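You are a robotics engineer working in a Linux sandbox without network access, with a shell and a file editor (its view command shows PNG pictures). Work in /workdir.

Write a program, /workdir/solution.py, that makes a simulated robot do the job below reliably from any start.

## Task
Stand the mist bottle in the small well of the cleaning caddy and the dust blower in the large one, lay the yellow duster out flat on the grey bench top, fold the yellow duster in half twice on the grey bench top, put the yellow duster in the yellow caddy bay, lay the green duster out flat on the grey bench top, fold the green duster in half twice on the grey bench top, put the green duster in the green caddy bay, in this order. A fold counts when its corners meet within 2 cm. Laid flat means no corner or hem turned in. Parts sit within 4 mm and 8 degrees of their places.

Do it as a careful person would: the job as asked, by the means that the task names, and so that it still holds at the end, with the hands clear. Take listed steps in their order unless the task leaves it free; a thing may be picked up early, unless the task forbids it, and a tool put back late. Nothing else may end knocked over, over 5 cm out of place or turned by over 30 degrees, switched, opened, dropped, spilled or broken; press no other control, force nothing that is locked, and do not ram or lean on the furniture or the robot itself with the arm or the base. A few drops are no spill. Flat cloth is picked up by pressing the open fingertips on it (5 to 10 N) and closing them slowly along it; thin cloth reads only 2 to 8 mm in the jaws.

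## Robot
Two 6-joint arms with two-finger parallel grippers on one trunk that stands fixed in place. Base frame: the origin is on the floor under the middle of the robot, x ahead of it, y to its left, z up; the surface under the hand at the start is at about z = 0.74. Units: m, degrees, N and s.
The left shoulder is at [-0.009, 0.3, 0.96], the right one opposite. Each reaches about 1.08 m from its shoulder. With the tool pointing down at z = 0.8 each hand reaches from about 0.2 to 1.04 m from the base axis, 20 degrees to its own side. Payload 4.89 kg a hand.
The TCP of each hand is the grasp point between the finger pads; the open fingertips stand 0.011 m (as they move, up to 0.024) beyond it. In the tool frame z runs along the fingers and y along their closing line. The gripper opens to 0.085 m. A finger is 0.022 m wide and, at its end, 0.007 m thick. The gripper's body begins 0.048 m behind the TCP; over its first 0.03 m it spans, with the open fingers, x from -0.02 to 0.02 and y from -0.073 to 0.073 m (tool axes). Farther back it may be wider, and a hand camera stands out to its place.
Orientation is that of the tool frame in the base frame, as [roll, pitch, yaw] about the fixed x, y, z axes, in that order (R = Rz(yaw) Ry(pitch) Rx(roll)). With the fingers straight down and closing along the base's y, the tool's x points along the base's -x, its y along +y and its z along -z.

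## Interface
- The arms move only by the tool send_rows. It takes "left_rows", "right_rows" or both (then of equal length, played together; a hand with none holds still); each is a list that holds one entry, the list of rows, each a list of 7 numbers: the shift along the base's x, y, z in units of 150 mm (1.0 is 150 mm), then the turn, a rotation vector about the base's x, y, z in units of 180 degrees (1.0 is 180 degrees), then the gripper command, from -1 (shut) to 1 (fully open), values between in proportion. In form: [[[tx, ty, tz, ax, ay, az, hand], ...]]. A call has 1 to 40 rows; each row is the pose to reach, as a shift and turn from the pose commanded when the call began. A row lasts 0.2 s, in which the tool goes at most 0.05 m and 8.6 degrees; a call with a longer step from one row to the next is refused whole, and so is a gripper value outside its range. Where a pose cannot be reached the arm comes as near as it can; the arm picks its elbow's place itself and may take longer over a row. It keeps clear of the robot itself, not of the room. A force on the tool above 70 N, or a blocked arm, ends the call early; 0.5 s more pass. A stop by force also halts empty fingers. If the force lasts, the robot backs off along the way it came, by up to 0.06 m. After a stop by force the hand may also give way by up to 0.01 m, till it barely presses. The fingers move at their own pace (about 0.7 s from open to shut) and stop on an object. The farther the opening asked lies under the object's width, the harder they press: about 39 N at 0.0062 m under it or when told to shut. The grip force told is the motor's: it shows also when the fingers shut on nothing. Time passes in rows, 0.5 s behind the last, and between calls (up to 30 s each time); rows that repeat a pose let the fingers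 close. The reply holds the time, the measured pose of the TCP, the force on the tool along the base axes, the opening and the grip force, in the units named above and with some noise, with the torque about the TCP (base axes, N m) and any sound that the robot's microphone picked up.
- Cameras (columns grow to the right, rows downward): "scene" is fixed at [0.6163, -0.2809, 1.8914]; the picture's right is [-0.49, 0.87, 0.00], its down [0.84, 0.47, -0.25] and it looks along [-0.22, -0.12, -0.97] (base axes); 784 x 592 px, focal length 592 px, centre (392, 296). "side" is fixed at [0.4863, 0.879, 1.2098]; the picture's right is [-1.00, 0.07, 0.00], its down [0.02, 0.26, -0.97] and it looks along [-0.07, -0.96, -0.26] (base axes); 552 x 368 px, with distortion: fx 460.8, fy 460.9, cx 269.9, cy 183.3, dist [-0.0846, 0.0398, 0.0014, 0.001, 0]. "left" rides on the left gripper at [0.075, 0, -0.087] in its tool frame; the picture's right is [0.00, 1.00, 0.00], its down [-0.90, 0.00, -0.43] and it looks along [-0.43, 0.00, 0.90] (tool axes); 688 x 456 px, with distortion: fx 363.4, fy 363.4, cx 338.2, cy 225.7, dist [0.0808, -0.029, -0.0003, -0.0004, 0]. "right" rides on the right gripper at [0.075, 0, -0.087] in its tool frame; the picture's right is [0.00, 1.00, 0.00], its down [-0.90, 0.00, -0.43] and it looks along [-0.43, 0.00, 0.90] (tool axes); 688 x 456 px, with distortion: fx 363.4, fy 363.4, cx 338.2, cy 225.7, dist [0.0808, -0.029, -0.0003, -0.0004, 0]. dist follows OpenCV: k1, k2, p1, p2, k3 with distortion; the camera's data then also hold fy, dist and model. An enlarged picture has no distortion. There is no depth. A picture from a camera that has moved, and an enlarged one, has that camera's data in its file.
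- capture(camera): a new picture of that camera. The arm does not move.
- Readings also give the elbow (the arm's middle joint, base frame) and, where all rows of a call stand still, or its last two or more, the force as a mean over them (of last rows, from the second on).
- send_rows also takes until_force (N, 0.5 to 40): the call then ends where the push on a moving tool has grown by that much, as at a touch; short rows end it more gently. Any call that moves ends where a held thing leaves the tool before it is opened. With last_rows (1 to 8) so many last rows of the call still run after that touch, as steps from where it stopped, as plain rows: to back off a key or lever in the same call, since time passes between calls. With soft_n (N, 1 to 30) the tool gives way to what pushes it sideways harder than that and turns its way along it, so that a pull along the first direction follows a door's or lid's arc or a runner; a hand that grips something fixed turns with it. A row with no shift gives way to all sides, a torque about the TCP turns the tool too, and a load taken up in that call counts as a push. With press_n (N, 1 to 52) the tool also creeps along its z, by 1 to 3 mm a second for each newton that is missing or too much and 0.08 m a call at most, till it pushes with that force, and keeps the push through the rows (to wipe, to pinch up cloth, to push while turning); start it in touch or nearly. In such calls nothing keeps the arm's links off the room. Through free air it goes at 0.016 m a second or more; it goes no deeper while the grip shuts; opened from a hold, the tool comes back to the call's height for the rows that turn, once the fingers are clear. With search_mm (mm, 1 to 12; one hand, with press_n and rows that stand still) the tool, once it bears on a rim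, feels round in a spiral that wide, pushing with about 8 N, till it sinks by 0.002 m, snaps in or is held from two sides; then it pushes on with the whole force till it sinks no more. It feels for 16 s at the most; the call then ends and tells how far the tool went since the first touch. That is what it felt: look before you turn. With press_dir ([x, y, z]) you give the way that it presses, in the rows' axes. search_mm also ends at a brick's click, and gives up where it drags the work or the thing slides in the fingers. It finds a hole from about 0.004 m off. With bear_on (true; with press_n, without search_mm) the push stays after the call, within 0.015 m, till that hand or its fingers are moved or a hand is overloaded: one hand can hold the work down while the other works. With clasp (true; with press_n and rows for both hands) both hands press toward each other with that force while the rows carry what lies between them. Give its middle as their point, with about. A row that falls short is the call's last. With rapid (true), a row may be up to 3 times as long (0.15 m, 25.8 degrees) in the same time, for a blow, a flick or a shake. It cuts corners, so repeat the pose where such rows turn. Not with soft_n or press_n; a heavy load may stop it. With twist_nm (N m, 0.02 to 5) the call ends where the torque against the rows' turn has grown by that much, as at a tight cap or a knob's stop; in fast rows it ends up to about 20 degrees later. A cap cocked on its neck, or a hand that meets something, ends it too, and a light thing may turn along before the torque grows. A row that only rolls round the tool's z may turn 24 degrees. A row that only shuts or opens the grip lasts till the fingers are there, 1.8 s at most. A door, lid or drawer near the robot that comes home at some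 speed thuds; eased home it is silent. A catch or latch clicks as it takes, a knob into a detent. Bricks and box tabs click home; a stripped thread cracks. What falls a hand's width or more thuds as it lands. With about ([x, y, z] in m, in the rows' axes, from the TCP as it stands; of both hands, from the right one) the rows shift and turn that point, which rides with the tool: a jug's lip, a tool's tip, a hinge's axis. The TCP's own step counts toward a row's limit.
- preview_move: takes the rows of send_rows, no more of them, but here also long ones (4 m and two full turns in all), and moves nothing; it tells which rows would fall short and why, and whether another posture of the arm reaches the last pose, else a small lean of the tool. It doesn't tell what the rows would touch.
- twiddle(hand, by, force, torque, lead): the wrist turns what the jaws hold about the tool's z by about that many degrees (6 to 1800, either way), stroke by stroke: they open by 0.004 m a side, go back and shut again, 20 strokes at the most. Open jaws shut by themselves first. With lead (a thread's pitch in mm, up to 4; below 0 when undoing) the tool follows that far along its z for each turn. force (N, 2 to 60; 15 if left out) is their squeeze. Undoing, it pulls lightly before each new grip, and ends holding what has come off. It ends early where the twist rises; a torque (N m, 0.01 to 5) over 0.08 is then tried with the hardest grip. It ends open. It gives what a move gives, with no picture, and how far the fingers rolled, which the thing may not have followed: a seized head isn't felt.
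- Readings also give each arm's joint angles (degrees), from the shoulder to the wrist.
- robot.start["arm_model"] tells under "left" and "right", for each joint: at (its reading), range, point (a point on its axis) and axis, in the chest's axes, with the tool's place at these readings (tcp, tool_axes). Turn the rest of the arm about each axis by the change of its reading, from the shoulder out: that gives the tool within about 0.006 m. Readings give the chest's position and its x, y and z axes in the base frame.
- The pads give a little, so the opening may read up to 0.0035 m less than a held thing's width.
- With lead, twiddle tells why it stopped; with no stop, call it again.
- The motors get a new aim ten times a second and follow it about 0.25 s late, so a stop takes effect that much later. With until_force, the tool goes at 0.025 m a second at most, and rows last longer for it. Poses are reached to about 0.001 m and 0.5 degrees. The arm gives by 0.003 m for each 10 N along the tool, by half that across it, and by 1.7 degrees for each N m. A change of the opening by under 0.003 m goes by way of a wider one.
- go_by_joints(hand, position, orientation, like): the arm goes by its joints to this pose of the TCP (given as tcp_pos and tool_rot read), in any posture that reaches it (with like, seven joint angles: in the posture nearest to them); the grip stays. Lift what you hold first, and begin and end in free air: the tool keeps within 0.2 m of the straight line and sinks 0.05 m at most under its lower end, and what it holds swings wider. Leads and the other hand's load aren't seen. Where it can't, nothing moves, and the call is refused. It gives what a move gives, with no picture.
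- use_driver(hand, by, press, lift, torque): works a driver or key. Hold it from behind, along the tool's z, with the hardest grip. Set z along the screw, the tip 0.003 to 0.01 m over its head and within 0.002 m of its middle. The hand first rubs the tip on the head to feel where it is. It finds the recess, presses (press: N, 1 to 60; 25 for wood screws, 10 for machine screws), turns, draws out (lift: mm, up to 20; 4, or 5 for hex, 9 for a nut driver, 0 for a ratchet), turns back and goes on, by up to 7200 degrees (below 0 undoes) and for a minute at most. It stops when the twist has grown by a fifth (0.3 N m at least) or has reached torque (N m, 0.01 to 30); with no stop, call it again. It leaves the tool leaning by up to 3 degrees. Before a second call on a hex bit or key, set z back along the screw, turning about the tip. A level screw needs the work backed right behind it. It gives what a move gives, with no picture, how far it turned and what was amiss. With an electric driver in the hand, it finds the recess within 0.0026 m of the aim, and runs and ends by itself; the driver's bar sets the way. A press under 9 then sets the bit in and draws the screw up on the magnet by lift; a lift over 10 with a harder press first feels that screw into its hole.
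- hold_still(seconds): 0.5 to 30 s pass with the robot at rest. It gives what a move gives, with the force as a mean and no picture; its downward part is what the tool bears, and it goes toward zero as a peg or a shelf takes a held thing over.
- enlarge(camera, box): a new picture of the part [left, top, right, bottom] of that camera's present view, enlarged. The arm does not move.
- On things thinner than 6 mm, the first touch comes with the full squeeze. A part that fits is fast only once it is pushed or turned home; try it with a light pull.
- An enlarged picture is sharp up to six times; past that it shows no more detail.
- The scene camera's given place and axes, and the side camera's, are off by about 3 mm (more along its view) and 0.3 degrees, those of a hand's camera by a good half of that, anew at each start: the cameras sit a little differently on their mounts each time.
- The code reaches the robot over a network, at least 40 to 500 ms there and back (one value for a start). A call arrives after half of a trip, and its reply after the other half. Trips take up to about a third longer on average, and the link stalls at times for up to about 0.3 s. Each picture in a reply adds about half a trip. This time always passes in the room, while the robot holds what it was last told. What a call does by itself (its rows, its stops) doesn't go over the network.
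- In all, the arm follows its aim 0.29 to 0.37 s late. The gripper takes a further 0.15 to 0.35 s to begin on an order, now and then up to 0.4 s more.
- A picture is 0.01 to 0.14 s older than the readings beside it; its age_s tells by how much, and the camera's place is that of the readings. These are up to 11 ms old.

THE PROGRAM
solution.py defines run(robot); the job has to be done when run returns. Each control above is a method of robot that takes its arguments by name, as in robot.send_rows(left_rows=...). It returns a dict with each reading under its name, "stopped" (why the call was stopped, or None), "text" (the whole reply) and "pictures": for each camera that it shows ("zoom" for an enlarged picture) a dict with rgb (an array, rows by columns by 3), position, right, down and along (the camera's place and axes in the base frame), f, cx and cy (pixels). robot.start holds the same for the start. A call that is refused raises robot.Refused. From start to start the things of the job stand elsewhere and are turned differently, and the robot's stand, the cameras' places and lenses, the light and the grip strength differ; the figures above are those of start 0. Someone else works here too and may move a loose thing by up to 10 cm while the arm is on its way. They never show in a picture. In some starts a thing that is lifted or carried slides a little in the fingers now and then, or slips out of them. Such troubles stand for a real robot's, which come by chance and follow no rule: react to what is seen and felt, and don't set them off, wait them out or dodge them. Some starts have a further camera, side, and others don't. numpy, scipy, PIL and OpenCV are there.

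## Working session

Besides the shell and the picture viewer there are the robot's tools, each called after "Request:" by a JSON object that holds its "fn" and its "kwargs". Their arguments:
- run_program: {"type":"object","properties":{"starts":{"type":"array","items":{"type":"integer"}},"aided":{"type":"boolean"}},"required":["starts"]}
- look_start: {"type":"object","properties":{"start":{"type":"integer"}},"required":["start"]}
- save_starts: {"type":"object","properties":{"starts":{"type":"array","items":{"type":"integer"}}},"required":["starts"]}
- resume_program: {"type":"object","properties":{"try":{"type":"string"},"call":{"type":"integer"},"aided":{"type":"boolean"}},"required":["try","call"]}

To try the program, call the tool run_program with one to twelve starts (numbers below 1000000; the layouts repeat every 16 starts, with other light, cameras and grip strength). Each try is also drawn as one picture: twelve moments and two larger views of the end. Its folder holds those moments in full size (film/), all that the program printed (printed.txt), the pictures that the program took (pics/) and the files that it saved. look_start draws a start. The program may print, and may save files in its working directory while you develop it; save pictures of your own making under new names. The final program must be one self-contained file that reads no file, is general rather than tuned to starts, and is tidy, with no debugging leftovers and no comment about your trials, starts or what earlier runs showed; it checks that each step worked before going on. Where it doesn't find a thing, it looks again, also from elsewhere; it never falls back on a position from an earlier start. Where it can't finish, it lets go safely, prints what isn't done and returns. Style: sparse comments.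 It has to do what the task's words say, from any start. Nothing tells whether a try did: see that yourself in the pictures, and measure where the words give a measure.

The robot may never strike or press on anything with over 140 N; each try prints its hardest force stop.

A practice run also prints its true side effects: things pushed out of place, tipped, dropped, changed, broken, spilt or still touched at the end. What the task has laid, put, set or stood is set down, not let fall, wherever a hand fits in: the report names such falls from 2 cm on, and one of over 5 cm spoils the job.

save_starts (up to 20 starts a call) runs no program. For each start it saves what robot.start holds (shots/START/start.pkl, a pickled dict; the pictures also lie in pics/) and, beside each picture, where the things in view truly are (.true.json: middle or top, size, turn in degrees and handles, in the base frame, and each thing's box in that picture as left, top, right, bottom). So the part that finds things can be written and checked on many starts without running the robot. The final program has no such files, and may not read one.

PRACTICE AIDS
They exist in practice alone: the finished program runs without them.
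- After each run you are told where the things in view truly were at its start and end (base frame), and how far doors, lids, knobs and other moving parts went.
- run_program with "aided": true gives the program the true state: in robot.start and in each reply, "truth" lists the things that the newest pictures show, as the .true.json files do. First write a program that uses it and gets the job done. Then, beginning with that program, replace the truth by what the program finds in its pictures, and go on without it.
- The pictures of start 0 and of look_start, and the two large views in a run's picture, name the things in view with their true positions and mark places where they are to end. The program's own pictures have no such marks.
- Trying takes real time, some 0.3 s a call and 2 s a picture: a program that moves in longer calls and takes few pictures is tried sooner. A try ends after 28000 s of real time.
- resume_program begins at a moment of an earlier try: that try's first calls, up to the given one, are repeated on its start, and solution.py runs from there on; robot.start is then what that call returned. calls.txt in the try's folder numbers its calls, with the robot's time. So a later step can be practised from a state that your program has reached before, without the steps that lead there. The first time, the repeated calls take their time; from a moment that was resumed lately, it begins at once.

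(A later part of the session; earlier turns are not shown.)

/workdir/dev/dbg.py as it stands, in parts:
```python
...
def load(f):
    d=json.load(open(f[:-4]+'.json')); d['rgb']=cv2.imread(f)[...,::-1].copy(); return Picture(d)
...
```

```bash
cd /workdir; cat dev/cloth.py; cat solution.py; cat dev/dbg.py
```

```text
from dbg import *
import itertools
SIZE = 0.30


class Slip(Exception):
    pass


def ramp(x, zero, one):
    return np.clip((x - zero) / (one - zero), 0, 1)


def find_corners(o):
    """(quality, index, tip, ways along both sides) for each sharp point of an outline."""
    found = []
    for i in o.peaks():
        sides = [o.xy[o.part(i + 3 * s, 14, s)] for s in (1, -1)]
        ways = [unit(p[-4:].mean(0) - p[:4].mean(0)) for p in sides]
        angle = np.degrees(np.arccos(np.clip(ways[0] @ ways[1], -1, 1)))
        thin = [np.percentile(o.thick[o.part(i, 22, s)], 20) for s in (1, -1)]
        quality = ramp(abs(angle - 88), 45, 12) * (0.6 * ramp(min(thin), 0.012, 0.006) + 0.4 * ramp(max(thin), 0.016, 0.006))
        found.append((float(quality), i, o.xy[i], ways))
    return sorted(found, key=lambda c: -c[0])


def find_hems(o):
    """(length, first index, last index, share that is thin) for each stretch of single hem."""
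    notch = np.flatnonzero((o.bend < -40) & (o.bend == ndimage.minimum_filter1d(o.bend, 15, mode='wrap')))
    cuts = sorted({*o.peaks(50), *notch}) or [0]
    found = []
    for i, j in zip(cuts, cuts[1:] + cuts[:1]):
        part = o.part(i, (j - i - 1) % o.n + 2)
        thin = o.thick[part] < 0.007
        if len(part) < 25 or thin.sum() < 12:
            continue
        low = np.flatnonzero(thin)
        a, b = (0 if low[0] < 32 else low[0]), (len(part) - 1 if len(part) - low[-1] < 32 else low[-1])
        if thin[a:b + 1].mean() > 0.25:
            found.append((norm(o.xy[part[b]] - o.xy[part[a]]), part[a], part[b], float(thin[a:b + 1].mean())))
    return sorted(found, reverse=True)


def quadrilateral(xy):
    hull = cv2.convexHull(xy[:, :2].astype(np.float32))[:, 0].astype(float)
    pick = [int(np.argmax(hull @ way(45 + 90 * k)[:2])) for k in range(4)]
    for k in list(range(4)) * 3:
        d = hull[pick[(k + 1) % 4]] - hull[pick[k - 1]]
        pick[k] = int(np.argmax(hull @ vec(d[1], -d[0])))
    return np.c_[hull[pick], np.zeros(4)]


class Work:
    def __init__(self, robot, cx, cy, boxes=()):
        self.a = Arms(robot)
        self.near, self.wall = cx + 0.035, cx + 0.39
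        self.mid = min(0.0, cy + 0.23)
        self.boxes = [Box((self.wall + 0.5, 0), (1, 3), 0, 3), *boxes]
        self.n, self.base, self.marks = 0, {}, []
        self.order = (0, 1, 2)

    def rise(self, hand, z):
        p = self.a.pos(hand)
        if p[2] >= z:
            return ()
        return at(p, z), reaching(hand, at(p, z), self.a.rot(hand), 0.812)

    def park(self, hand):
        return [self.rise(hand, 0.83), (vec(0.66, self.mid + 0.34 * SIDE[hand], 1.0), down(), 1.0)]

    def look(self, colour, y=None, half=0.25, name=None, hand=None):
        a = self.a
        y = self.mid if y is None else y
        hand = hand or ('right' if y < 0.03 else 'left')
        spots = [vec(self.near + 0.085, y + s * 0.055 * SIDE[hand], 1.135) for s in (1, -1)]
        R = reaching(hand, spots[1], down())
        grid = Grid((self.near - 0.03, y - half), (self.wall + 0.02, y + half), 0.0008)
        frame = [vec(x, y + s * half, TOP) for x in (self.near - 0.02, self.wall + 0.015) for s in (-0.9, 0.9)]
        a.move({hand: [self.rise(hand, 0.83), (spots[0], R, 1.0)], OTHER[hand]: self.park(OTHER[hand])}, hold=2)
        first = a.zoom(hand, frame)
        a.move({hand: [(spots[1], R)]}, hold=2)
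        second = a.zoom(hand, frame)
        r = Relief(first, second, grid, colour)
        self.n += 1
        self.name = f'L{self.n:02d}{name or ""}'
        pickle.dump((first.data, second.data, grid, colour), open(self.name + '.pkl', 'wb'))
        low = float(np.percentile(r.height[r.sure], 3)) if r.sure.any() else 0.003
        self.base[hand] = min(self.base.get(hand, 0.006), max(low, -0.001))
        r.height += 0.003 - self.base[hand]
        save(self.name + '.png', draw(r))
        t = thing(colour + ' duster')
        log('look', self.name, hand, 'area', r.mask.sum() * grid.res ** 2, 'low', low, t and (t['corners'], t['top_z']))
        self.last = r
        return r

    def mark(self, marks, text):
        r = self.last
        save(self.name + '.png', draw(r, list(marks) + [('t', r.grid.high - vec(0.035, 0.04), text)]))

    def room(self, balls):
        return min(box.gap(balls) for box in self.boxes)

    def stances(self, hand, choices, opening=0.05, z=FELT):
        """Ways for a hand to pinch: (cost, middle, way to the finger that stays, orientation, balls)."""
        found = []
        for p, d, cost in choices:
            for yaw, lean in itertools.product((heading(d) - 90, heading(d) + 90), range(-32, 33, 8)):
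                R = down(yaw, lean)
                t, end = touching(p, R, opening, z), touching(p + d * opening / 2, R, 0, z)
                (span, roll), (last, _) = stretch(hand, t + UP * 0.03, R), stretch(hand, end, R)
                if max(span, last) > 0.808 or abs(roll) > 165:
                    continue
                balls = np.vstack([body(hand, t, R, opening), body(hand, end, R)[:14]])
                if self.room(balls) > 0.0:
                    found.append((cost + abs(lean) / 60 + abs(wrap(yaw)) / 200, p, d, R, balls))
        return sorted(found, key=lambda s: s[0])

    def plan_pair(self, first, second):
        best = None
        for hands in (('left', 'right'), ('right', 'left')):
            options = [self.stances(h, c) for h, c in zip(hands, (first, second))]
            for s, t in sorted(itertools.product(*options), key=lambda st: st[0][0] + st[1][0]):
                plan = dict(zip(hands, (s, t)))
                spin = wrap(90 - heading(plan['left'][1] - plan['right'][1]))
                cost = s[0] + t[0] + abs(spin) / 150
                if abs(spin) > 105 or best and cost > best[0]:
                    break
                ends = [stretch(h, vec(0.8, 0.1 * SIDE[h], 0.9), turn(UP, spin) @ plan[h][3])[1] -
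                        stretch(h, at(plan[h][1], 0.77), plan[h][3])[1] for h in SIDE]
                rolls = [stretch(h, at(plan[h][1], 0.77), plan[h][3])[1] + wrap(e) for h, e in zip(SIDE, ends)]
                if max(map(abs, rolls)) < 160 and gap(s[4], t[4]) > 0.012:
                    best = cost, plan
                    break

    def pinch(self, plan, opening=0.05, press=7, n=9, z=FELT, tall=0.06):
        a = self.a
        poses = {h: (touching(s[1], s[3], opening, z), s[3], jaw(opening)) for h, s in plan.items()}
        ways = {h: [self.rise(h, 0.86), (t + UP * tall, reaching(h, t + UP * tall, R, 0.812), g), (t + UP * 0.008, R)] for h, (t, R, g) in poses.items()}
        a.move({**{h: self.park(h) for h in SIDE}, **ways})
        for h in plan:
            if norm(a.pos(h) - poses[h][0] - UP * 0.008) > 0.012:
                log('SHORT', h, poses[h][0], state(a, h))
                raise Slip('out of reach')
        a.play({h: [pose] * 3 for h, pose in poses.items()}, press_n=press)
        a.play({h: [(a.pos(h) + plan[h][2] * opening / 2 * f, a.rot(h), jaw(opening * (1 - f)))
                    for f in np.linspace(0, 1, n + 1)[1:]] for h in plan}, press_n=press)
        for h in plan: log('pinched', state(a, h))
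        weak = [h for h in plan if a.now[h + '_finger_force'] < 25]
        if weak:
            a.play({h: [(a.pos(h), a.rot(h), g) for g in (jaw(max(0.0032, a.width(h) + 0.0005)), SHUT)] for h in weak})
            for h in weak: log('tightened', state(a, h))
        self.check(plan)

    def check(self, hands, stopped=None):
        if stopped or any(self.a.width(h) < 0.0007 for h in hands):
            raise Slip(stopped or 'empty')

    def carry(self, ways, **options):
        self.check(ways, self.a.move(ways, **options))

    def unpinch(self, ways, opening=0.05, press=4, n=7):
        a = self.a
        a.play({h: [(a.pos(h), a.rot(h), SHUT)] * 2 for h in ways}, press_n=press)
        a.play({h: [(a.pos(h) - unit(d) * opening / 2 * f - a.rot(h)[:, 2] * (tip(opening * f) - tip(0)), a.rot(h), jaw(opening * f))
                    for f in np.linspace(0, 1, n + 1)[1:]] for h, d in ways.items()}, press_n=press)
        for h in ways: log('unpinched', state(a, h))

    def tips(self, hand):
        return self.a.pos(hand) + self.a.rot(hand)[:, 2] * tip(0)

    def held(self, hand, q, R):
        """The pose that puts the shut fingertips at q."""
        R = reaching(hand, q - R[:, 2] * tip(0), R, 0.808)
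        return q - R[:, 2] * tip(0), R

    def trail(self, hand, d, length=0.40):
        """Hang what one hand holds and draw it out along the bench."""
        a = self.a
        R, here = a.rot(hand), self.tips(hand)
        s = -np.sign(R[:, 1] @ d)
        x, y = self.near + 0.17, 0.03 * SIDE[hand]
        top = vec(x, y - 0.21 * s, TOP + length + 0.01)
        half = SIDE[hand] * (stretch(hand, a.pos(hand), R)[1] - stretch(hand, a.pos(hand), down())[1]) / 2
        self.carry({hand: [self.held(hand, here + UP * 0.05, R)]}, speed=0.15)
        self.carry({hand: [self.held(hand, at(here * 0.6 + top * 0.4, TOP + 0.75 * length), down(half)), self.held(hand, top, down()),
                           self.held(hand, vec(x, y + 0.17 * s, TOP + 0.03), down()), self.held(hand, vec(x, y + 0.2 * s, FELT + 0.006), down())]})
        log('laid', state(a, hand))
        if abs(a.rot(hand)[2, 1]) < 0.04:
            self.unpinch({hand: vec(0, -s, 0)})
        else:
            a.move({hand: [(None, None, jaw(0.05))]})

    def spread(self, plan, out):
        """Hang what two hands hold, draw it taut, and lay it down with the held side leading."""
        a = self.a
        P = {h: self.tips(h) for h in SIDE}
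        R0 = {h: plan[h][3] for h in SIDE}
        spin, d = wrap(90 - heading(P['left'] - P['right'])), norm(P['left'] - P['right'])
        centre = (P['left'] + P['right']) / 2
        ahead = 1 if out is None or (turn(UP, spin) @ out)[0] > 0 else -1
        x0, x1 = (self.near + 0.0, self.wall - 0.055)[::ahead]
        x0, x1 = (x0, x1) if ahead > 0 else (self.wall - 0.05, self.near + 0.05)

        def pair(c, d, f=1.0, upright=False):
            T = turn(UP, spin * f)
            poses = {}
            for h in SIDE:
                R = T @ R0[h]
                q = c + way(90 - spin * (1 - f)) * SIDE[h] * d / 2
                if upright:
                    R = level(h, q + UP * 0.025, heading(R[:, 1]) - 90, 0.808) if d > 0.19 else R
                    R = T @ R0[h] if R is None else R
                poses[h] = self.held(h, q, R)
            return poses

        def through(*steps):
            return {h: [s[h] for s in steps] for h in SIDE}

        top = vec(self.near + 0.12, self.mid, TOP + 0.32)
        self.carry(through(pair(centre + UP * 0.04, d, 0)), speed=0.15)
        self.carry(through(*[pair(centre + (top - centre) * vec(f, f, min(1, 1.5 * f)), d, f) for f in (0.25, 0.5, 0.75, 1)]))
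        log('hung', spin, ahead, d, state(a, 'left'), state(a, 'right'))
        pull = (a.force('right') - a.force('left'))[1] / 2
        if pull < 2:
            a.move(through(pair(top, 0.40)), speed=0.025, until_force=2.5)
        d = norm(self.tips('left') - self.tips('right'))
        pull = (a.force('right') - a.force('left'))[1] / 2
        log('taut', d, pull, a.width('left'), a.width('right'))
        self.check(SIDE)
        d -= 0.003 + max(pull, 0) * 0.001
        path = [(x0, 0.32), (x0, 0.295), (x1 - 0.03 * ahead, 0.03)]
        self.carry(through(*[pair(vec(x, self.mid, TOP + z), d) for x, z in path], pair(vec(x1, self.mid, FELT + 0.006), d, upright=True)), speed=0.2)
        log('laid', state(a, 'left'), state(a, 'right'))
        if max(abs(a.rot(h)[2, 1]) for h in SIDE) < 0.04:
            self.unpinch({h: turn(UP, spin) @ plan[h][2] for h in SIDE})
        else:
            a.move({h: [(None, None, jaw(0.04))] for h in SIDE})

    def leaning(self, hand, points, toward):
        R = down(0, 20, toward)
        for p in points:
            R = reaching(hand, touching(p, R, 0) + UP * 0.02, R, 0.805)
        return R

    def smooth(self, pinner, pin, strokes, press=3, hold=10):
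        """One hand holds the cloth down while the other's fingertips stroke it."""
        a, h = self.a, OTHER[pinner]
        Rp = self.leaning(pinner, [pin], -90 * SIDE[pinner])
        tp = touching(pin, Rp, 0)
        for k, points in enumerate(strokes):
            R = self.leaning(h, points, -90 * SIDE[h])
            path = [touching(p, R, 0) for p in points]
            ways = {h: [self.rise(h, 0.80), (path[0] + UP * 0.035, R, SHUT), (path[0] + UP * 0.004,)]}
            if k == 0:
                ways[pinner] = [self.rise(pinner, 0.80), (tp + UP * 0.035, Rp, SHUT), (tp + UP * 0.002,)]
            a.move(ways)
            if k == 0:
                a.play({pinner: [(tp, Rp, SHUT)] * 2}, press_n=hold, press_dir=[0, 0, -1], bear_on=True)
            a.play({h: [(path[0], R, SHUT)] * 2}, press_n=press, press_dir=[0, 0, -1])
            z = a.pos(h)[2]
            a.move({h: [(at(p, z),) for p in path[1:]]}, speed=0.08, press_n=press, press_dir=[0, 0, -1])
            log('stroked', state(a, h), a.force(pinner))

    def iron(self, o):
        quad = quadrilateral(o.xy)
        middle = quad.mean(0)
        yaw = np.degrees(np.angle(sum(complex(*(q - middle)[:2]) * 1j ** -k for k, q in enumerate(quad))))
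        ideal = np.array([middle + way(yaw + 90 * k) * SIZE * 0.7071 for k in range(4)])
        jobs, marks = {h: [] for h in SIDE}, []
        order = np.argsort(quad[:, 1])
        for rank, k in enumerate(order):
            out = unit(ideal[k] - middle)
            start = quad[k] - unit(quad[k] - middle) * 0.07
            points = [start, ideal[k] - out * 0.05, ideal[k] + out * 0.005]
            for p in points:
                p[0] = np.clip(p[0], self.near + 0.018, self.wall - 0.022)
            jobs['left' if rank > 1 else 'right'].append(points)
            marks += [('l', p, q, (255, 0, 255)) for p, q in zip(points, points[1:])]
        self.mark(marks, 'iron')
        for h in SIDE:
            self.smooth(OTHER[h], middle, jobs[h])

    def spot(self, o, i, sense, corner):
        """Places to pinch the hem that leaves outline point i: (middle, way to the inner finger, cost)."""
        along = unit(o.xy[(i + sense * 22) % o.n] - o.xy[(i + sense * 3) % o.n])
        inward = cross(UP, along) * sense
        p = o.xy[i]
        choices = [(p + along * (0.014 if corner else 0.022) + inward * 0.032, inward), (p + along * 0.034 + inward * 0.012, along)]
        d = unit(along + inward)
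        choices.append((p + d * 0.04, d) if corner else (p + along * 0.035 + inward * 0.026, d))
        return [(*choices[k], 0.5 * rank) for rank, k in enumerate(self.order)]

    def step(self, r, rng):
        o = Outline(r)
        corners, hems = find_corners(o), find_hems(o)
        area = cv2.contourArea(o.xy[:, :2].astype(np.float32))
        quad = quadrilateral(o.xy)
        sides = np.linalg.norm(quad - np.roll(quad, 1, 0), axis=1)
        log('area', area, 'sides', sides, 'corners', [(c[0], c[2][:2]) for c in corners[:4]], 'hems', [(h[0], h[3]) for h in hems])
        marks = [('l', o.xy[k], o.xy[k] - o.inward[k] * 0.004, (0, 255, 0)) for k in range(0, o.n, 3) if o.thick[k] < 0.007]
        marks += [('t', c[2], f'{c[0]:.1f}') for c in corners if c[0] > 0.1]
        if area > 0.955 * SIZE ** 2 and sides.min() > SIZE - 0.015:
            self.mark(marks, 'flat')
            return True
        if area > 0.76 * SIZE ** 2 and self.ironed < 2 and sides.min() > 0.7 * SIZE:
            self.ironed += 1
            return self.iron(o)
        self.ironed = 0
        quality = lambda i: max([c[0] for c in corners if min((c[1] - i) % o.n, (i - c[1]) % o.n) < 5], default=0)
        options = []
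        for length, i, j, thin in hems:
            if length > 0.1:
                out = cross(unit(o.xy[j] - o.xy[i]), UP)
                options.append((length + 0.05 * (quality(i) + quality(j) + thin), 'hem', out,
                                self.spot(o, i, 1, quality(i) > 0.3), self.spot(o, j, -1, quality(j) > 0.3)))
        for c, e in itertools.combinations([c for c in corners if c[0] > 0.5], 2):
            if 0.1 < norm(c[2] - e[2]) < SIZE + 0.01:
                if (e[1] - c[1]) % o.n > o.n / 2:
                    c, e = e, c
                options.append((0.15 + 0.05 * (c[0] + e[0]), 'corners', cross(unit(e[2] - c[2]), UP), self.spot(o, c[1], 1, True), self.spot(o, e[1], -1, True)))
        for score, kind, out, first, second in sorted(options, key=lambda x: -x[0])[:4]:
            plan = self.plan_pair(first, second)
            log('option', kind, score, bool(plan))
            if plan:
                self.mark(marks + [('l', s[1] - s[2] * 0.025, s[1] + s[2] * 0.025, (255, 0, 255) if h == 'left' else (0, 255, 255)) for h, s in plan.items()], kind)
                self.pinch(plan)
                return self.spread(plan, out)
        middle = o.xy.mean(0)
        for c in sorted(corners, key=lambda c: -(c[0] + 3 * norm(c[2] - middle) + 0.2 * rng.random())):
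            d = unit(c[3][0] + c[3][1])
            choices = [(c[2] + d * 0.04, d, 0)] + [(c[2] + u * 0.033 + v * 0.013, u, 0.4) for u, v in (c[3], c[3][::-1])]
            stances = sorted([(s[0] + 0.2 * SIDE[h] * (s[3][:, 1] @ s[2]), h, s) for h in SIDE for s in self.stances(h, choices)], key=lambda x: x[0])
            if stances:
                _, h, s = stances[0]
                self.mark(marks + [('l', s[1] - s[2] * 0.025, s[1] + s[2] * 0.025, (255, 0, 255) if h == 'left' else (0, 255, 255))], 'one')
                self.pinch({h: s})
                return self.trail(h, s[2])
        log('no action')


def setup(robot):
    T = robot.start['truth']
    for r in robot.start['truth']: pass
    import glob
    allt = {}
    for f in glob.glob(f'/workdir/shots/{start_no() % 16}/pics/*.true.json'):
        for t in json.load(open(f))['things']: allt[t['name']] = t
    for t in T: allt[t['name']] = t
    cx, cy, _ = allt['grey bench top']['top']
    tub = allt['cloth tub']
    boxes = [Box(tub['centre'], tub['size'][:2], tub['yaw'], 0.79), Box((cx - 0.138, cy + 0.559), (0.44, 0.28), 0, 0.81), Box((cx - 0.16, cy + 0.072), (0.39, 0.27), 0, 0.766)]
    w = Work(robot, cx, cy, boxes)
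    w.ironed = 0
    return w, allt


def from_tub(w, m):
    a = w.a
    R = reaching('right', at(m, 0.77), down())
    a.move({'left': w.park('left'), 'right': [w.rise('right', 0.95), (at(m, 0.92), R, jaw(0.07)), (at(m, 0.775),)]})
    a.play({'right': [(at(m, 0.768), R, jaw(0.07))] * 4}, press_n=7)
    a.play({'right': [(a.pos('right'), R, jaw(0.07 * (1 - f))) for f in np.linspace(0, 1, 12)[1:]]}, press_n=7)
    log('tub', state(a, 'right'))
    if a.now['right_finger_force'] < 25:
        a.play({'right': [(a.pos('right'), a.rot('right'), g) for g in (jaw(max(0.0032, a.width('right') + 0.0005)), SHUT)]})
    w.carry({'right': [(at(m, 0.86),), (at(m, 1.12), reaching('right', at(m, 1.12), down()))]})
    x = w.near + 0.17
    w.carry({'right': [w.held('right', q, down()) for q in (vec(x, -0.3, 1.08), vec(x, -0.2, 1.0), vec(x, 0.06, 0.77), vec(x, 0.10, 0.755))]})
    a.move({'right': [(None, None, jaw(0.07))]})
import sys; sys.path.insert(0,'/workdir/dev')
from cloth import *
@guarded
def run(robot):
    w,T=setup(robot); S=start_no(); rng=np.random.default_rng(S)
    w.order=[(0,2,1),(2,0,1),(1,2,0)][S%3]
    from_tub(w,np.array(T['yellow duster']['centre']))
    for k in range(7):
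        r=w.look('yellow')
        if k==6 or time.time()-T0>900: break
        try:
            if w.step(r,rng): break
        except Slip as e:
            log('SLIP',e,state(w.a,'left'),state(w.a,'right'))
            w.a.move({h:[(None,None,1.0)] for h in SIDE})
import sys,os,re,time,json,pickle
sys.path.insert(0,'/workdir/dev')
from lib import *
import lib
_f=None; T0=time.time(); CALLS=[0]; NOW=[0.0]
def start_no():
    m=re.search(r'start(\d+)',os.getcwd()); return int(m.group(1)) if m else 0
def fmt(x):
    if isinstance(x,np.ndarray): return np.array2string(x,precision=3,suppress_small=True,separator=',').replace(' ','').replace('\n','')
    if isinstance(x,(float,np.floating)): return f'{x:.4g}'
    if isinstance(x,(list,tuple)): return '('+' '.join(map(fmt,x))+')'
    if isinstance(x,dict): return '{'+' '.join(f'{k}:{fmt(v)}' for k,v in x.items())+'}'
    return str(x)
def log(*a):
    global _f
    if _f is None: _f=open('log.txt','a')
    print(f'[{NOW[0]:.0f}|{time.time()-T0:.0f}|c{CALLS[0]}]',*map(fmt,a),file=_f,flush=True)
KNOWN=('time_s','left_','right_','chest','left joints allow','right joints allow')
TRUTH=[None]
def note(self,r):
    CALLS[0]+=1
    if 'truth' in r: TRUTH[0]=r['truth']
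    if 'left_tcp_pos' in r:
        self.now=r; NOW[0]=r['time_s']
        for l in r['text'].split('\n'):
            if not l.startswith(KNOWN) and 'as much as was asked' not in l and l.strip(): log('   note:',l[:200])
    return r
lib.Arms.note=note
def thing(name,truth=None):
    return next((t for t in (truth or TRUTH[0] or []) if t['name']==name),None)
def state(a,h):
    r=a.now; return f"{h} {r[h+'_tcp_pos']} {r[h+'_tool_rot']} F{r.get(h+'_mean force',r[h+'_force'])} w={r[h+'_grip_width']} ff={r[h+'_finger_force']}"
def save(name,rgb): cv2.imwrite(name,rgb[...,::-1])
def load(f):
    d=json.load(open(f[:-4]+'.json')); d['rgb']=cv2.imread(f)[...,::-1].copy(); return Picture(d)
def draw(r,marks=(),top=0.03,ticks=True):
    col=cv2.applyColorMap(np.clip(r.height/top*255,0,255).astype(np.uint8),cv2.COLORMAP_TURBO)[...,::-1].copy()
    col[~r.sure]=col[~r.sure]//2; col[~r.mask]=0
    im=r.rgb.copy(); g=r.grid
    if ticks:
        for x in np.arange(0,1.2,0.05):
            for y in np.arange(-1,1,0.05):
                u=g.cell(vec(x,y)).astype(int); cv2.circle(im,tuple(map(int,u)),1,(255,0,0),-1)
                if abs(x)<1e-6: cv2.putText(im,f'{y:.2f}',(int(u[0])-14,12),0,0.35,(255,0,0))
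                if abs(y)<1e-6: cv2.putText(im,f'{x:.2f}',(2,int(u[1])+4),0,0.35,(255,0,0))
    for m in marks:
        if m[0]=='o': cv2.circle(im,tuple(map(int,g.cell(m[1]))),5,m[2],1)
        if m[0]=='l': cv2.line(im,tuple(map(int,g.cell(m[1]))),tuple(map(int,g.cell(m[2]))),m[3],2)
        if m[0]=='t': cv2.putText(im,m[2],tuple(map(int,g.cell(m[1]))),0,0.45,(0,0,255),1)
    return np.hstack([im,col])

def guarded(f):
    def run(robot):
        try: f(robot)
        except Exception:
            import traceback
            log('CRASH',traceback.format_exc())
            if os.environ.get('FAKE'): raise
            print('crash, see log')
    return run
```

```bash
cd /workdir; cat dev/seq.py dev/fake.py dev/montage.py; python3 dev/seq.py 013 1,6,9,13 0.36; cat shots/0/pics/*scene*.true.json | head -c 3000
```

```text
import sys,glob,cv2,numpy as np,re
# seq.py run starts|all scale [both] [from:to]
run=sys.argv[1]; ds=sorted(glob.glob(f'/workdir/runs/{run}_start*'),key=lambda d:int(re.findall(r'\d+',d)[-1]))
if sys.argv[2]!='all': ds=[f'/workdir/runs/{run}_start{s}' for s in sys.argv[2].split(',')]
sc=float(sys.argv[3]); both='both' in sys.argv; sl=slice(None)
for x in sys.argv[4:]:
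    if ':' in x: sl=slice(*[int(v) if v else None for v in x.split(':')])
rows=[]; cols=int(2000/(625*sc))
for d in ds:
    ims=[]
    for f in sorted(glob.glob(d+'/L*.png'))[sl]:
        im=cv2.imread(f); W=im.shape[1]//2
        im=np.vstack([im[:,:W],im[:,W:]]) if both else im[:,:W]
        im=cv2.resize(im,(int(625*sc),int(506*sc*(1+both))),interpolation=cv2.INTER_AREA)
        cv2.putText(im,d.split('start')[1]+' '+f.split('/')[-1][:-4],(4,im.shape[0]-5),0,0.45,(255,255,255),1); ims.append(im)
    for i in range(0,len(ims),cols): rows.append(np.hstack(ims[i:i+cols]))
W=max(r.shape[1] for r in rows)
cv2.imwrite('/tmp/m.png',np.vstack([np.pad(r,((0,0),(0,W-r.shape[1]),(0,0))) for r in rows]))
"""Kinematic stand-in for smoke tests: python3 dev/fake.py layout"""
import sys,os,pickle,json,glob,runpy,copy
sys.path.insert(0,'/workdir/dev'); os.environ['FAKE']='1'
from lib import *
L=int(sys.argv[1]); d=f'/tmp/fake/000_start{L}'; os.system(f'rm -rf {d}; mkdir -p {d}'); os.chdir(d)
class Refused(Exception): pass
class Fake:
    Refused=Refused
    def __init__(s):
        s.start=pickle.load(open(f'/workdir/shots/{L%16}/start.pkl','rb')); T={}
        for f in glob.glob(f'/workdir/shots/{L%16}/pics/*.true.json'):
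            for t in json.load(open(f))['things']: T[t['name']]=t
        s.start['truth']=list(T.values()); s.cx=T['grey bench top']['top'][0]
        s.p={h:np.array(s.start[h+'_tcp_pos']) for h in SIDE}; s.R={h:Rot.from_euler('xyz',s.start[h+'_tool_rot'],degrees=True).as_matrix() for h in SIDE}
        s.w={h:0.085 for h in SIDE}; s.t=0; s.k=0; s.rng=np.random.default_rng(L)
        s.tex=blur(s.rng.normal(size=(1500,1500)).astype(np.float32),1.2)*0.15+1
    def reply(s,**kw):
        r={'stopped':None,'text':'','time_s':s.t,'pictures':{}}
        for h in SIDE:
            r.update({h+'_tcp_pos':list(s.p[h].round(4)),h+'_tool_rot':list(Rot.from_matrix(s.R[h]).as_euler('xyz',degrees=True).round(1)),h+'_force':[0,0,0],h+'_moment':[0,0,0],h+'_grip_width':max(s.w[h],0.003),h+'_finger_force':40*(s.w[h]<0.003)})
        return {**r,**kw}
    def send_rows(s,left_rows=None,right_rows=None,**kw):
        json.dumps([left_rows,right_rows,kw]); n=set()
        for h,rows in (('left',left_rows),('right',right_rows)):
            if not rows: continue
            rows=np.array(rows[0]); n.add(len(rows)); assert 1<=len(rows)<=40 and np.abs(rows[:,6]).max()<=1
            full=np.vstack([np.zeros(7),rows]); k=3 if kw.get('rapid') else 1
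            assert np.linalg.norm(np.diff(full[:,:3],axis=0),axis=1).max()*0.15<=0.0501*k,'step'
            rs=Rot.from_rotvec(full[:,3:6]*np.pi); assert np.degrees((rs[1:]*rs[:-1].inv()).magnitude()).max()<=8.61*k,'turn'
            if kw.get('until_force'): rows=rows[:max(1,len(rows)//6)]
            for r in rows:
                p=s.p[h]+r[:3]*0.15; R=Rot.from_rotvec(r[3:6]*np.pi).as_matrix()@s.R[h]; sp,ro=stretch(h,p,R)
                if sp>0.82 or abs(ro)>175: print('  far',h,p.round(3),round(sp,3),round(ro)); break
            r=rows[-1]; s.p[h]=s.p[h]+r[:3]*0.15; s.R[h]=Rot.from_rotvec(r[3:6]*np.pi).as_matrix()@s.R[h]; s.w[h]=(r[6]+1)*0.0425
        assert len(n)==1; s.t+=0.7+0.2*n.pop()
        g=gap(*[body(h,s.p[h],s.R[h],s.w[h]) for h in SIDE])
        if g<0: print('  arms close',g,s.p)
        if kw.get('press_n'): s.k+=1
        return s.reply()
    def hold_still(s,seconds): s.t+=seconds; return s.reply()
    def pic(s,c,box=None):
        if c not in SIDE: return s.start['pictures'][c]
        R=s.R[c]; d=dict(position=s.p[c]+R@vec(.075,0,-.087),right=R@vec(0,1,0),down=R@unit(vec(-.9,0,-.43)),along=R@unit(vec(-.43,0,.9)),f=363.4,cx=338.2,cy=225.7,rgb=None)
        if box:
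            k=688/(box[2]-box[0]); d.update(f=363.4*k,cx=(338.2-box[0])*k,cy=(225.7-box[1])*k)
        uv=np.stack(np.meshgrid(np.arange(688.),np.arange(456.)),-1); P=Picture(d).onto(uv,0.743)
        rng=np.random.default_rng(L*100+s.k); q=np.array([[-1,-1],[1,-1],[1,1],[-1,1]])*0.15
        q=q*(1-rng.random((4,1))*rng.choice([0,0.1,0.3,0.7]))+vec(s.cx+0.21,-0.02)
        cell=lambda p:(np.asarray(p)[...,:2]+vec(0,1))*750
        m=np.zeros((1500,1500),np.uint8); cv2.fillPoly(m,[cell(q).astype(np.int32)],1)
        u=cell(P).astype(np.float32); T=cv2.remap(s.tex*m,u[...,0],u[...,1],1)[...,None]
        d['rgb']=np.clip(np.where(T>0.4,T*vec(190,160,40),150),0,255).astype(np.uint8); return d
    def capture(s,camera): return s.reply(pictures={camera:s.pic(camera)})
    def enlarge(s,camera,box): json.dumps(box); return s.reply(pictures={'zoom':s.pic(camera,box)})
f=Fake(); runpy.run_path('/workdir/solution.py')['run'](f); print('ok',L,round(f.t))
import sys, cv2, numpy as np
def montage(files, out, cols=3, scale=1.0, labels=None):
    ims=[]
    for i,f in enumerate(files):
        im=cv2.imread(f) if isinstance(f,str) else f.copy()
        im=cv2.resize(im,None,fx=scale,fy=scale,interpolation=cv2.INTER_AREA if scale<1 else cv2.INTER_CUBIC)
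        lab=labels[i] if labels else (f[-26:] if isinstance(f,str) else str(i))
        cv2.putText(im,lab,(4,14),0,0.5,(255,0,255),1)
        ims.append(im)
    h=max(i.shape[0] for i in ims); w=max(i.shape[1] for i in ims)
    rows=(len(ims)+cols-1)//cols
    M=np.zeros((rows*h,cols*w,3),np.uint8)
    for i,im in enumerate(ims):
        r,c=divmod(i,cols); M[r*h:r*h+im.shape[0],c*w:c*w+im.shape[1]]=im
    cv2.imwrite(out,M)
if __name__=='__main__':
    montage(sys.argv[4:],sys.argv[1],int(sys.argv[2]),float(sys.argv[3]))
{"time_s": 0.0, "things": [{"name": "mist bottle", "centre": [0.444, -0.123, 0.8], "size": [0.037, 0.037, 0.113], "yaw": -54.0, "tilt": 0, "foot_top_z": [0.744, 0.857], "box": [498, 402, 526, 425]}, {"name": "dust blower", "centre": [0.593, -0.365, 0.799], "size": [0.05, 0.05, 0.118], "yaw": -172.0, "tilt": 0, "foot_top_z": [0.74, 0.858], "box": [343, 406, 371, 434]}, {"name": "yellow duster", "centre": [0.555, -0.772, 0.765], "corners": [[0.461, -0.781, 0.749], [0.555, -0.851, 0.763], [0.646, -0.816, 0.771], [0.553, -0.68, 0.765]], "top_z": 0.822, "box": [142, 261, 235, 334]}, {"name": "grey bench top", "top": [0.648, -0.227, 0.74], "size": [1.385, 0.78], "yaw": -90.0}, {"name": "yellow caddy bay", "top": [0.585, -0.192, 0.744], "size": [0.188, 0.186], "yaw": -90.0}, {"name": "green duster", "centre": [0.712, -0.797, 0.762], "corners": [[0.581, -0.75, 0.771], [0.591, -0.79, 0.771], [0.752, -0.882, 0.761], [0.764, -0.722, 0.757]], "top_z": 0.796, "box": [83, 311, 191, 407]}, {"name": "green caddy bay", "top": [0.392, -0.192, 0.744], "size": [0.188, 0.186], "yaw": -90.0}, {"name": "cleaning caddy", "centre": [0.488, -0.155, 0.753], "size": [0.27, 0.39, 0.026], "yaw": -90.0, "tilt": 0, "foot_top_z": [0.74, 0.766], "box": [369, 305, 589, 562]}, {"name": "cloth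 tub", "centre": [0.644, -0.78, 0.765], "size": [0.2, 0.4, 0.05], "yaw": -99.0, "tilt": 0, "foot_top_z": [0.74, 0.79], "box": [44, 230, 264, 449]}, {"name": "teal t-shirt", "centre": [0.607, 0.325, 0.774], "corners": [[0.512, 0.304, 0.746], [0.639, 0.219, 0.75], [0.723, 0.284, 0.754], [0.602, 0.446, 0.757]], "top_z": 0.843, "box": [649, 568, 746, 592]}, {"name": "wash basket", "centre": [0.51, 0.332, 0.775], "size": [0.28, 0.44, 0.07], "yaw": -90.0, "tilt": 0, "foot_top_z": [0.74, 0.81], "box": [623, 429, 750, 592]}]}
```

View /workdir/start0/pics/000_scene.png

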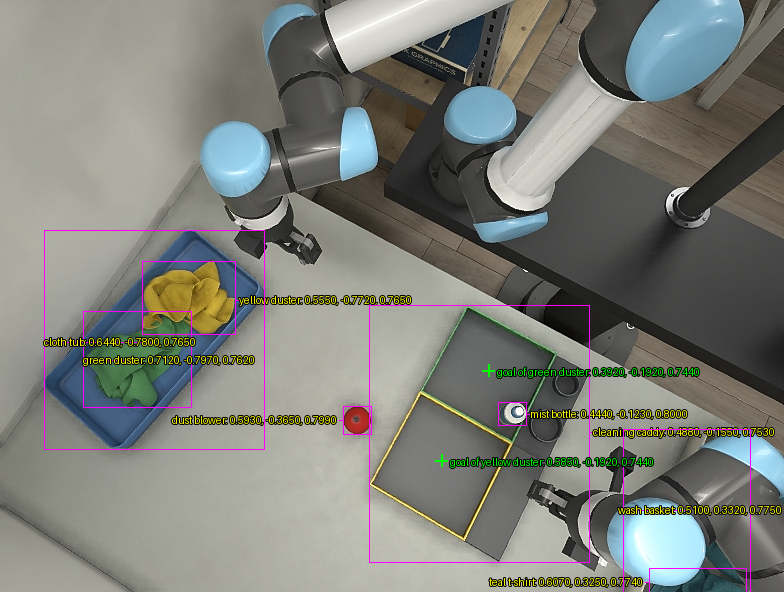

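View /tmp/m.png

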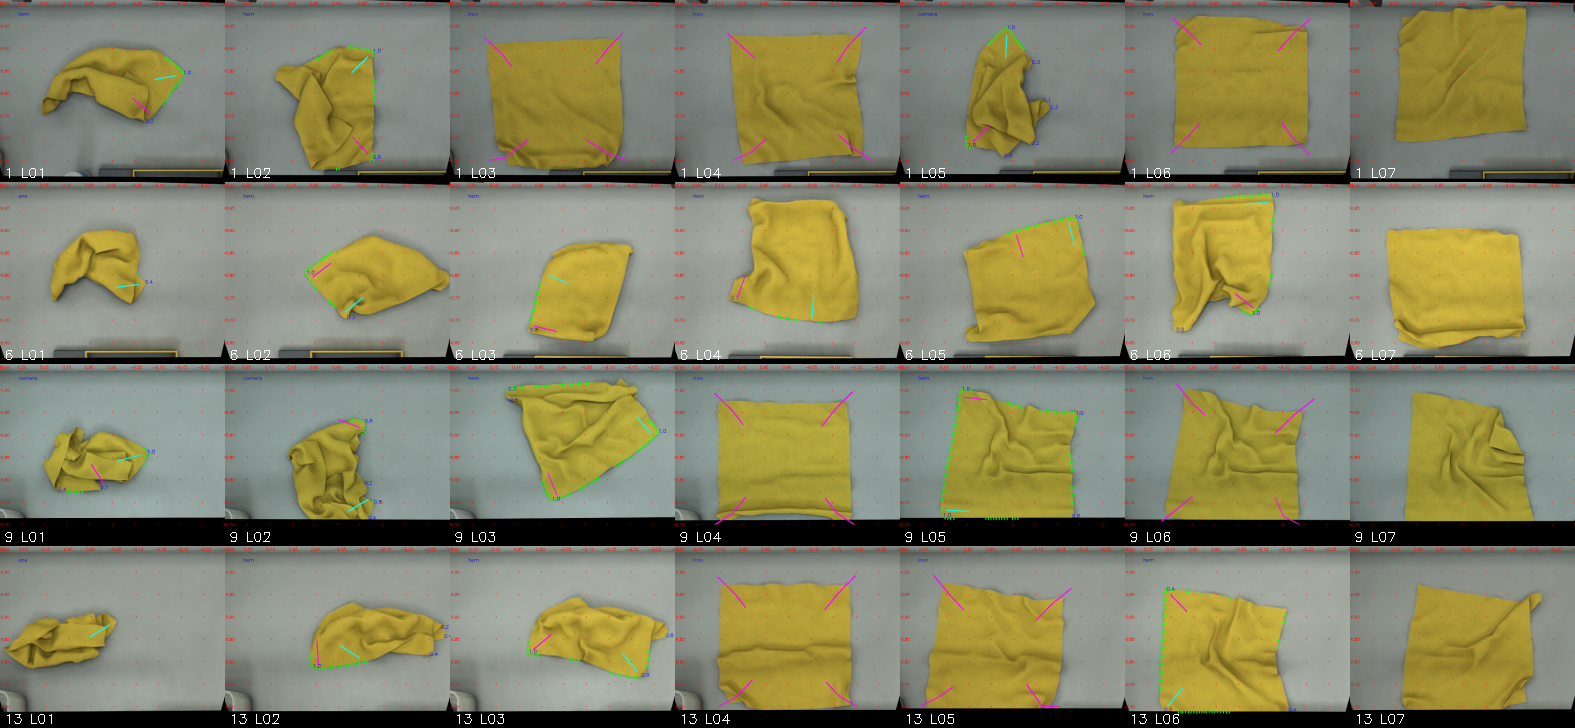

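```bash
cd /workdir; python3 dev/montage.py /tmp/m.png 1 0.8 runs/013_start9/L04.png runs/013_start6/L07.png runs/013_start1/L06.png; ls runs/011_start17; cat runs/011_start17/log.txt | cut -c1-220 | head -40
```

```text
L01.png
L02.png
calls.txt
film
film.png
log.txt
pics
printed.txt
solution.py
[101|7|c3] pressed left [0.9197, -0.0514, 0.764] [179.6, 24.0, 113.8] F[-0.71, 0.55, 5.44] w=0.051 ff=1.3
[101|7|c3] pressed right [0.7244, -0.1423, 0.7618] [180.0, 0.5, 114.0] F[-1.81, -0.06, 9.99] w=0.0509 ff=3.5
[104|15|c4] pinched left [0.8975, -0.0601, 0.7677] [179.4, 24.2, 113.8] F[1.1, 0.9, 7.2] w=0.005 ff=5.3
[104|15|c4] pinched right [0.7462, -0.1326, 0.7656] [179.8, 0.5, 114.1] F[-1.1, -0.8, 8.2] w=0.0047 ff=6.7
[106|21|c5] tightened left [0.8977, -0.0593, 0.7684] [179.3, 24.1, 113.6] F[-0.26, -0.28, 2.25] w=0.0022 ff=44.0
[106|21|c5] tightened right [0.7464, -0.1326, 0.7665] [179.8, 0.5, 114.2] F[0.45, 0.13, 1.29] w=0.0032 ff=43.8
[106|21|c5] spin 67.38 d 0.1683
[110|33|c7] left [0.8001, 0.034, 1.0828] [-178.2, 3.7, -178.9] F[-0.5, -0.2, -0.1] w=0.0022 ff=43.9 right [0.8008, -0.1325, 1.0836] [-179.6, -0.3, -179.3] F[0.4, 1.4, -1.0] w=0.0032 ff=43.6
[112|36|c8] 0.1733 3.975
[124|82|c25] down left [0.9427, 0.034, 0.7683] [179.7, 16.1, -178.8] F[-0.23, -2.32, 3.39] w=0.0022 ff=43.8
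[124|82|c25] down right [0.9448, -0.1342, 0.7663] [-180.0, 5.7, -178.8] F[-0.59, 1.99, 1.37] w=0.0032 ff=44.0
[127|89|c26] unpinched left [0.9428, 0.0594, 0.7643] [-179.8, 16.3, -178.5] F[-1.0, -1.5, 3.1] w=0.05 ff=0.9
[127|89|c26] unpinched right [0.9468, -0.1588, 0.7623] [179.7, 5.8, -178.9] F[-0.3, 0.2, 3.7] w=0.0505 ff=0.5
[132|97|c30] look L01.png area 0.06037 (((0.701 0.058 0.741) (0.784 -0.19 0.742) (0.97 -0.191 0.747) (0.964 0.071 0.741)) 0.781)
[138|104|c32] pin left [0.9299, -0.0108, 0.7653] [-155.4, 6.9, -174.6] F[-1.54, -0.22, 11.66] w=0.0 ff=35.1
[140|107|c33] press right [0.9343, -0.1079, 0.765] [160.0, 0.1, -175.0] F[-0.55, 0.15, 4.68] w=0.0 ff=31.4
[142|114|c34] stroked right [0.9437, -0.2178, 0.7652] [160.5, 0.6, -175.2] F[-0.4, -0.2, 0.0] w=0.0 ff=31.8 left [0.9301, -0.0114, 0.7655] [-155.5, 6.9, -174.5] F[-1.6, -1.0, 11.0] w=0.0 ff=35.1
[146|120|c36] pin right [0.9328, -0.0879, 0.7649] [159.6, 0.1, 174.8] F[-1.54, 0.13, 11.32] w=0.0 ff=31.8
[147|123|c37] press left [0.9315, 0.0086, 0.7652] [-159.2, 3.8, 174.4] F[-0.64, 0.67, 3.52] w=0.0 ff=35.6
[150|129|c38] stroked left [0.9418, 0.1189, 0.7643] [-159.2, 3.8, 174.5] F[-0.2, 1.0, 0.3] w=0.0 ff=35.5 right [0.9328, -0.0877, 0.7649] [159.6, 0.1, 174.8] F[-1.2, 0.8, 9.6] w=0.0 ff=32.0
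[156|136|c42] look L02.png area 0.06846 (((0.695 0.043 0.741) (0.79 -0.224 0.743) (0.993 -0.191 0.749) (0.972 0.086 0.741)) 0.774)
```

View /tmp/m.png

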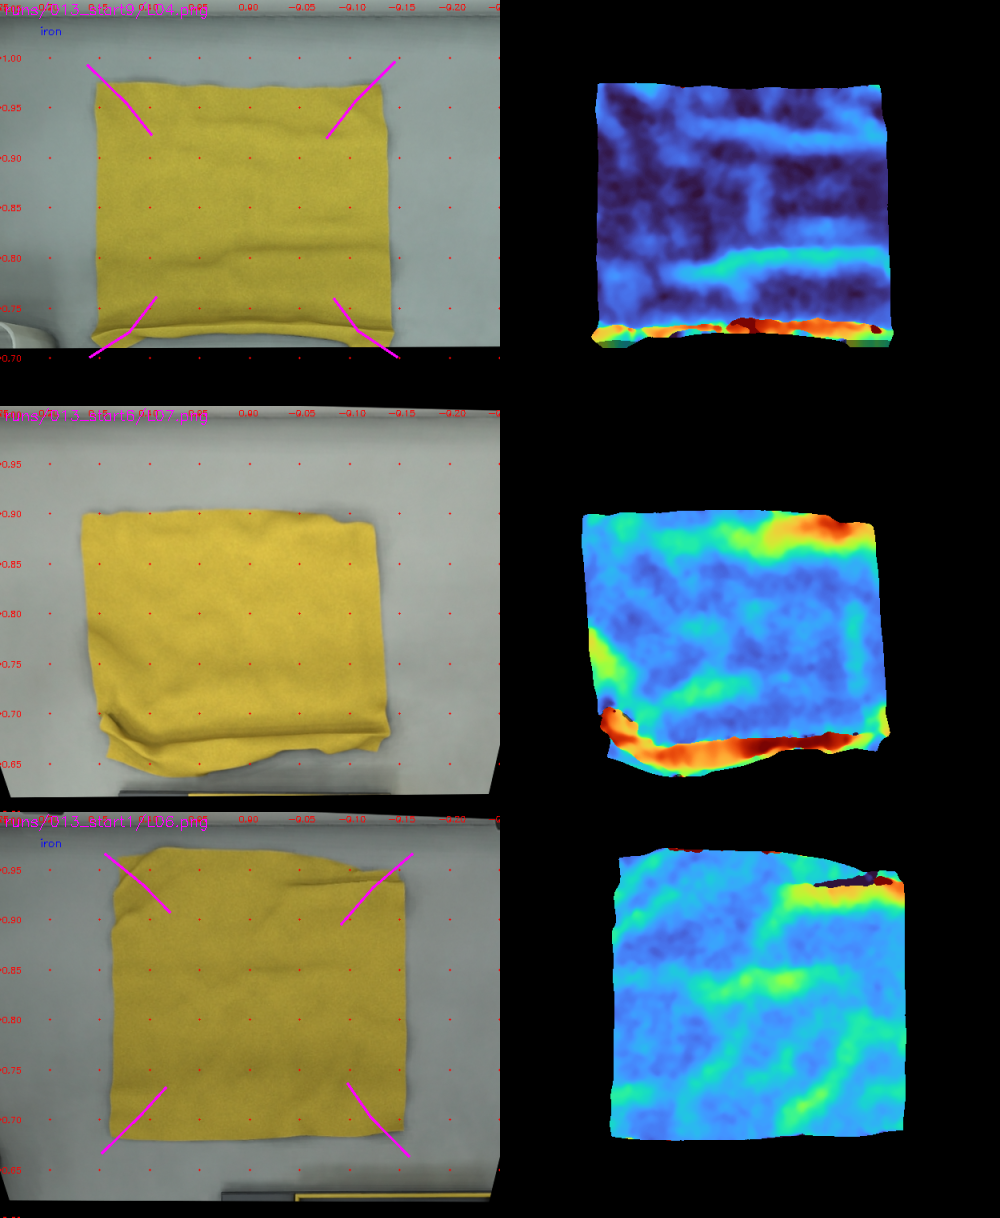

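```bash
cd /workdir; python3 dev/seq.py 013 0,2,4,12,14,16 0.44; python3 - <<'E'
import json,glob
for L in range(16):
    T={}
    for f in glob.glob(f'/workdir/shots/{L}/pics/*.true.json'):
        for t in json.load(open(f))['things']: T[t['name']]=t
    b=T['grey bench top']['top']; t=T['cloth tub']; m=T['mist bottle']; d=T['dust blower']
    print(L,b[:2],'tub',t['centre'][:2],t['yaw'],'mist',m['centre'],m['tilt'],'blower',d['centre'],d['tilt'], 'caddy',[round(x-y,3) for x,y in zip(T['cleaning caddy']['centre'][:2],b)],T['cleaning caddy']['yaw'])
E
```

```text
0 [0.648, -0.227] tub [0.644, -0.78] -99.0 mist [0.444, -0.123, 0.8] 0 blower [0.593, -0.365, 0.799] 0 caddy [-0.16, 0.072] -90.0
1 [0.598, -0.177] tub [0.446, -0.666] -80.0 mist [0.609, 0.066, 0.796] 0 blower [0.565, -0.307, 0.799] 0 caddy [-0.16, 0.072] -90.0
2 [0.598, -0.177] tub [0.58, -0.46] 77.0 mist [0.577, -0.19, 0.8] 0 blower [0.449, 0.076, 0.799] 0 caddy [-0.16, 0.072] -90.0
3 [0.648, -0.277] tub [0.599, -0.74] -80.0 mist [0.415, 0.122, 0.758] 90 blower [0.696, -0.403, 0.799] 0 caddy [-0.16, 0.072] -90.0
4 [0.648, -0.227] tub [0.622, -0.724] -103.0 mist [0.456, -0.312, 0.796] 0 blower [0.534, -0.043, 0.811] 0 caddy [-0.16, 0.072] -90.0
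5 [0.648, -0.227] tub [0.626, -0.785] -100.0 mist [0.558, -0.309, 0.796] 0 blower [0.719, -0.031, 0.799] 0 caddy [-0.16, 0.072] -90.0
6 [0.598, -0.077] tub [0.547, -0.618] -94.0 mist [0.475, -0.026, 0.8] 0 blower [0.513, 0.097, 0.811] 0 caddy [-0.16, 0.072] -90.0
7 [0.648, -0.227] tub [0.514, -0.698] -107.0 mist [0.449, -0.263, 0.8] 0 blower [0.639, -0.169, 0.803] 0 caddy [-0.16, 0.072] -90.0
8 [0.598, -0.177] tub [0.487, -0.536] -101.0 mist [0.517, -0.134, 0.8] 0 blower [0.668, -0.021, 0.799] 0 caddy [-0.16, 0.072] -90.0
9 [0.648, -0.227] tub [0.558, -0.586] 81.0 mist [0.433, -0.238, 0.8] 0 blower [0.545, -0.214, 0.803] 0 caddy [-0.16, 0.072] -90.0
10 [0.598, -0.077] tub [0.454, -0.537] -98.0 mist [0.432, -0.196, 0.796] 0 blower [0.66, 0.138, 0.799] 0 caddy [-0.16, 0.072] -90.0
11 [0.598, -0.177] tub [0.431, -0.658] -95.0 mist [0.6, 0.062, 0.796] 0 blower [0.528, 0.019, 0.811] 0 caddy [-0.16, 0.072] -90.0
12 [0.598, -0.077] tub [0.508, -0.383] 99.0 mist [0.425, 0.108, 0.766] 82 blower [0.509, 0.191, 0.799] 0 caddy [-0.16, 0.072] -90.0
13 [0.648, -0.277] tub [0.563, -0.604] 101.0 mist [0.449, -0.049, 0.796] 0 blower [0.649, -0.386, 0.799] 0 caddy [-0.16, 0.072] -90.0
14 [0.648, -0.227] tub [0.484, -0.685] -84.0 mist [0.604, -0.214, 0.8] 0 blower [0.656, -0.367, 0.799] 0 caddy [-0.16, 0.072] -90.0Traceback (most recent call last):
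  File "<stdin>", line 6, in <module>
KeyError: 'cloth tub'
```

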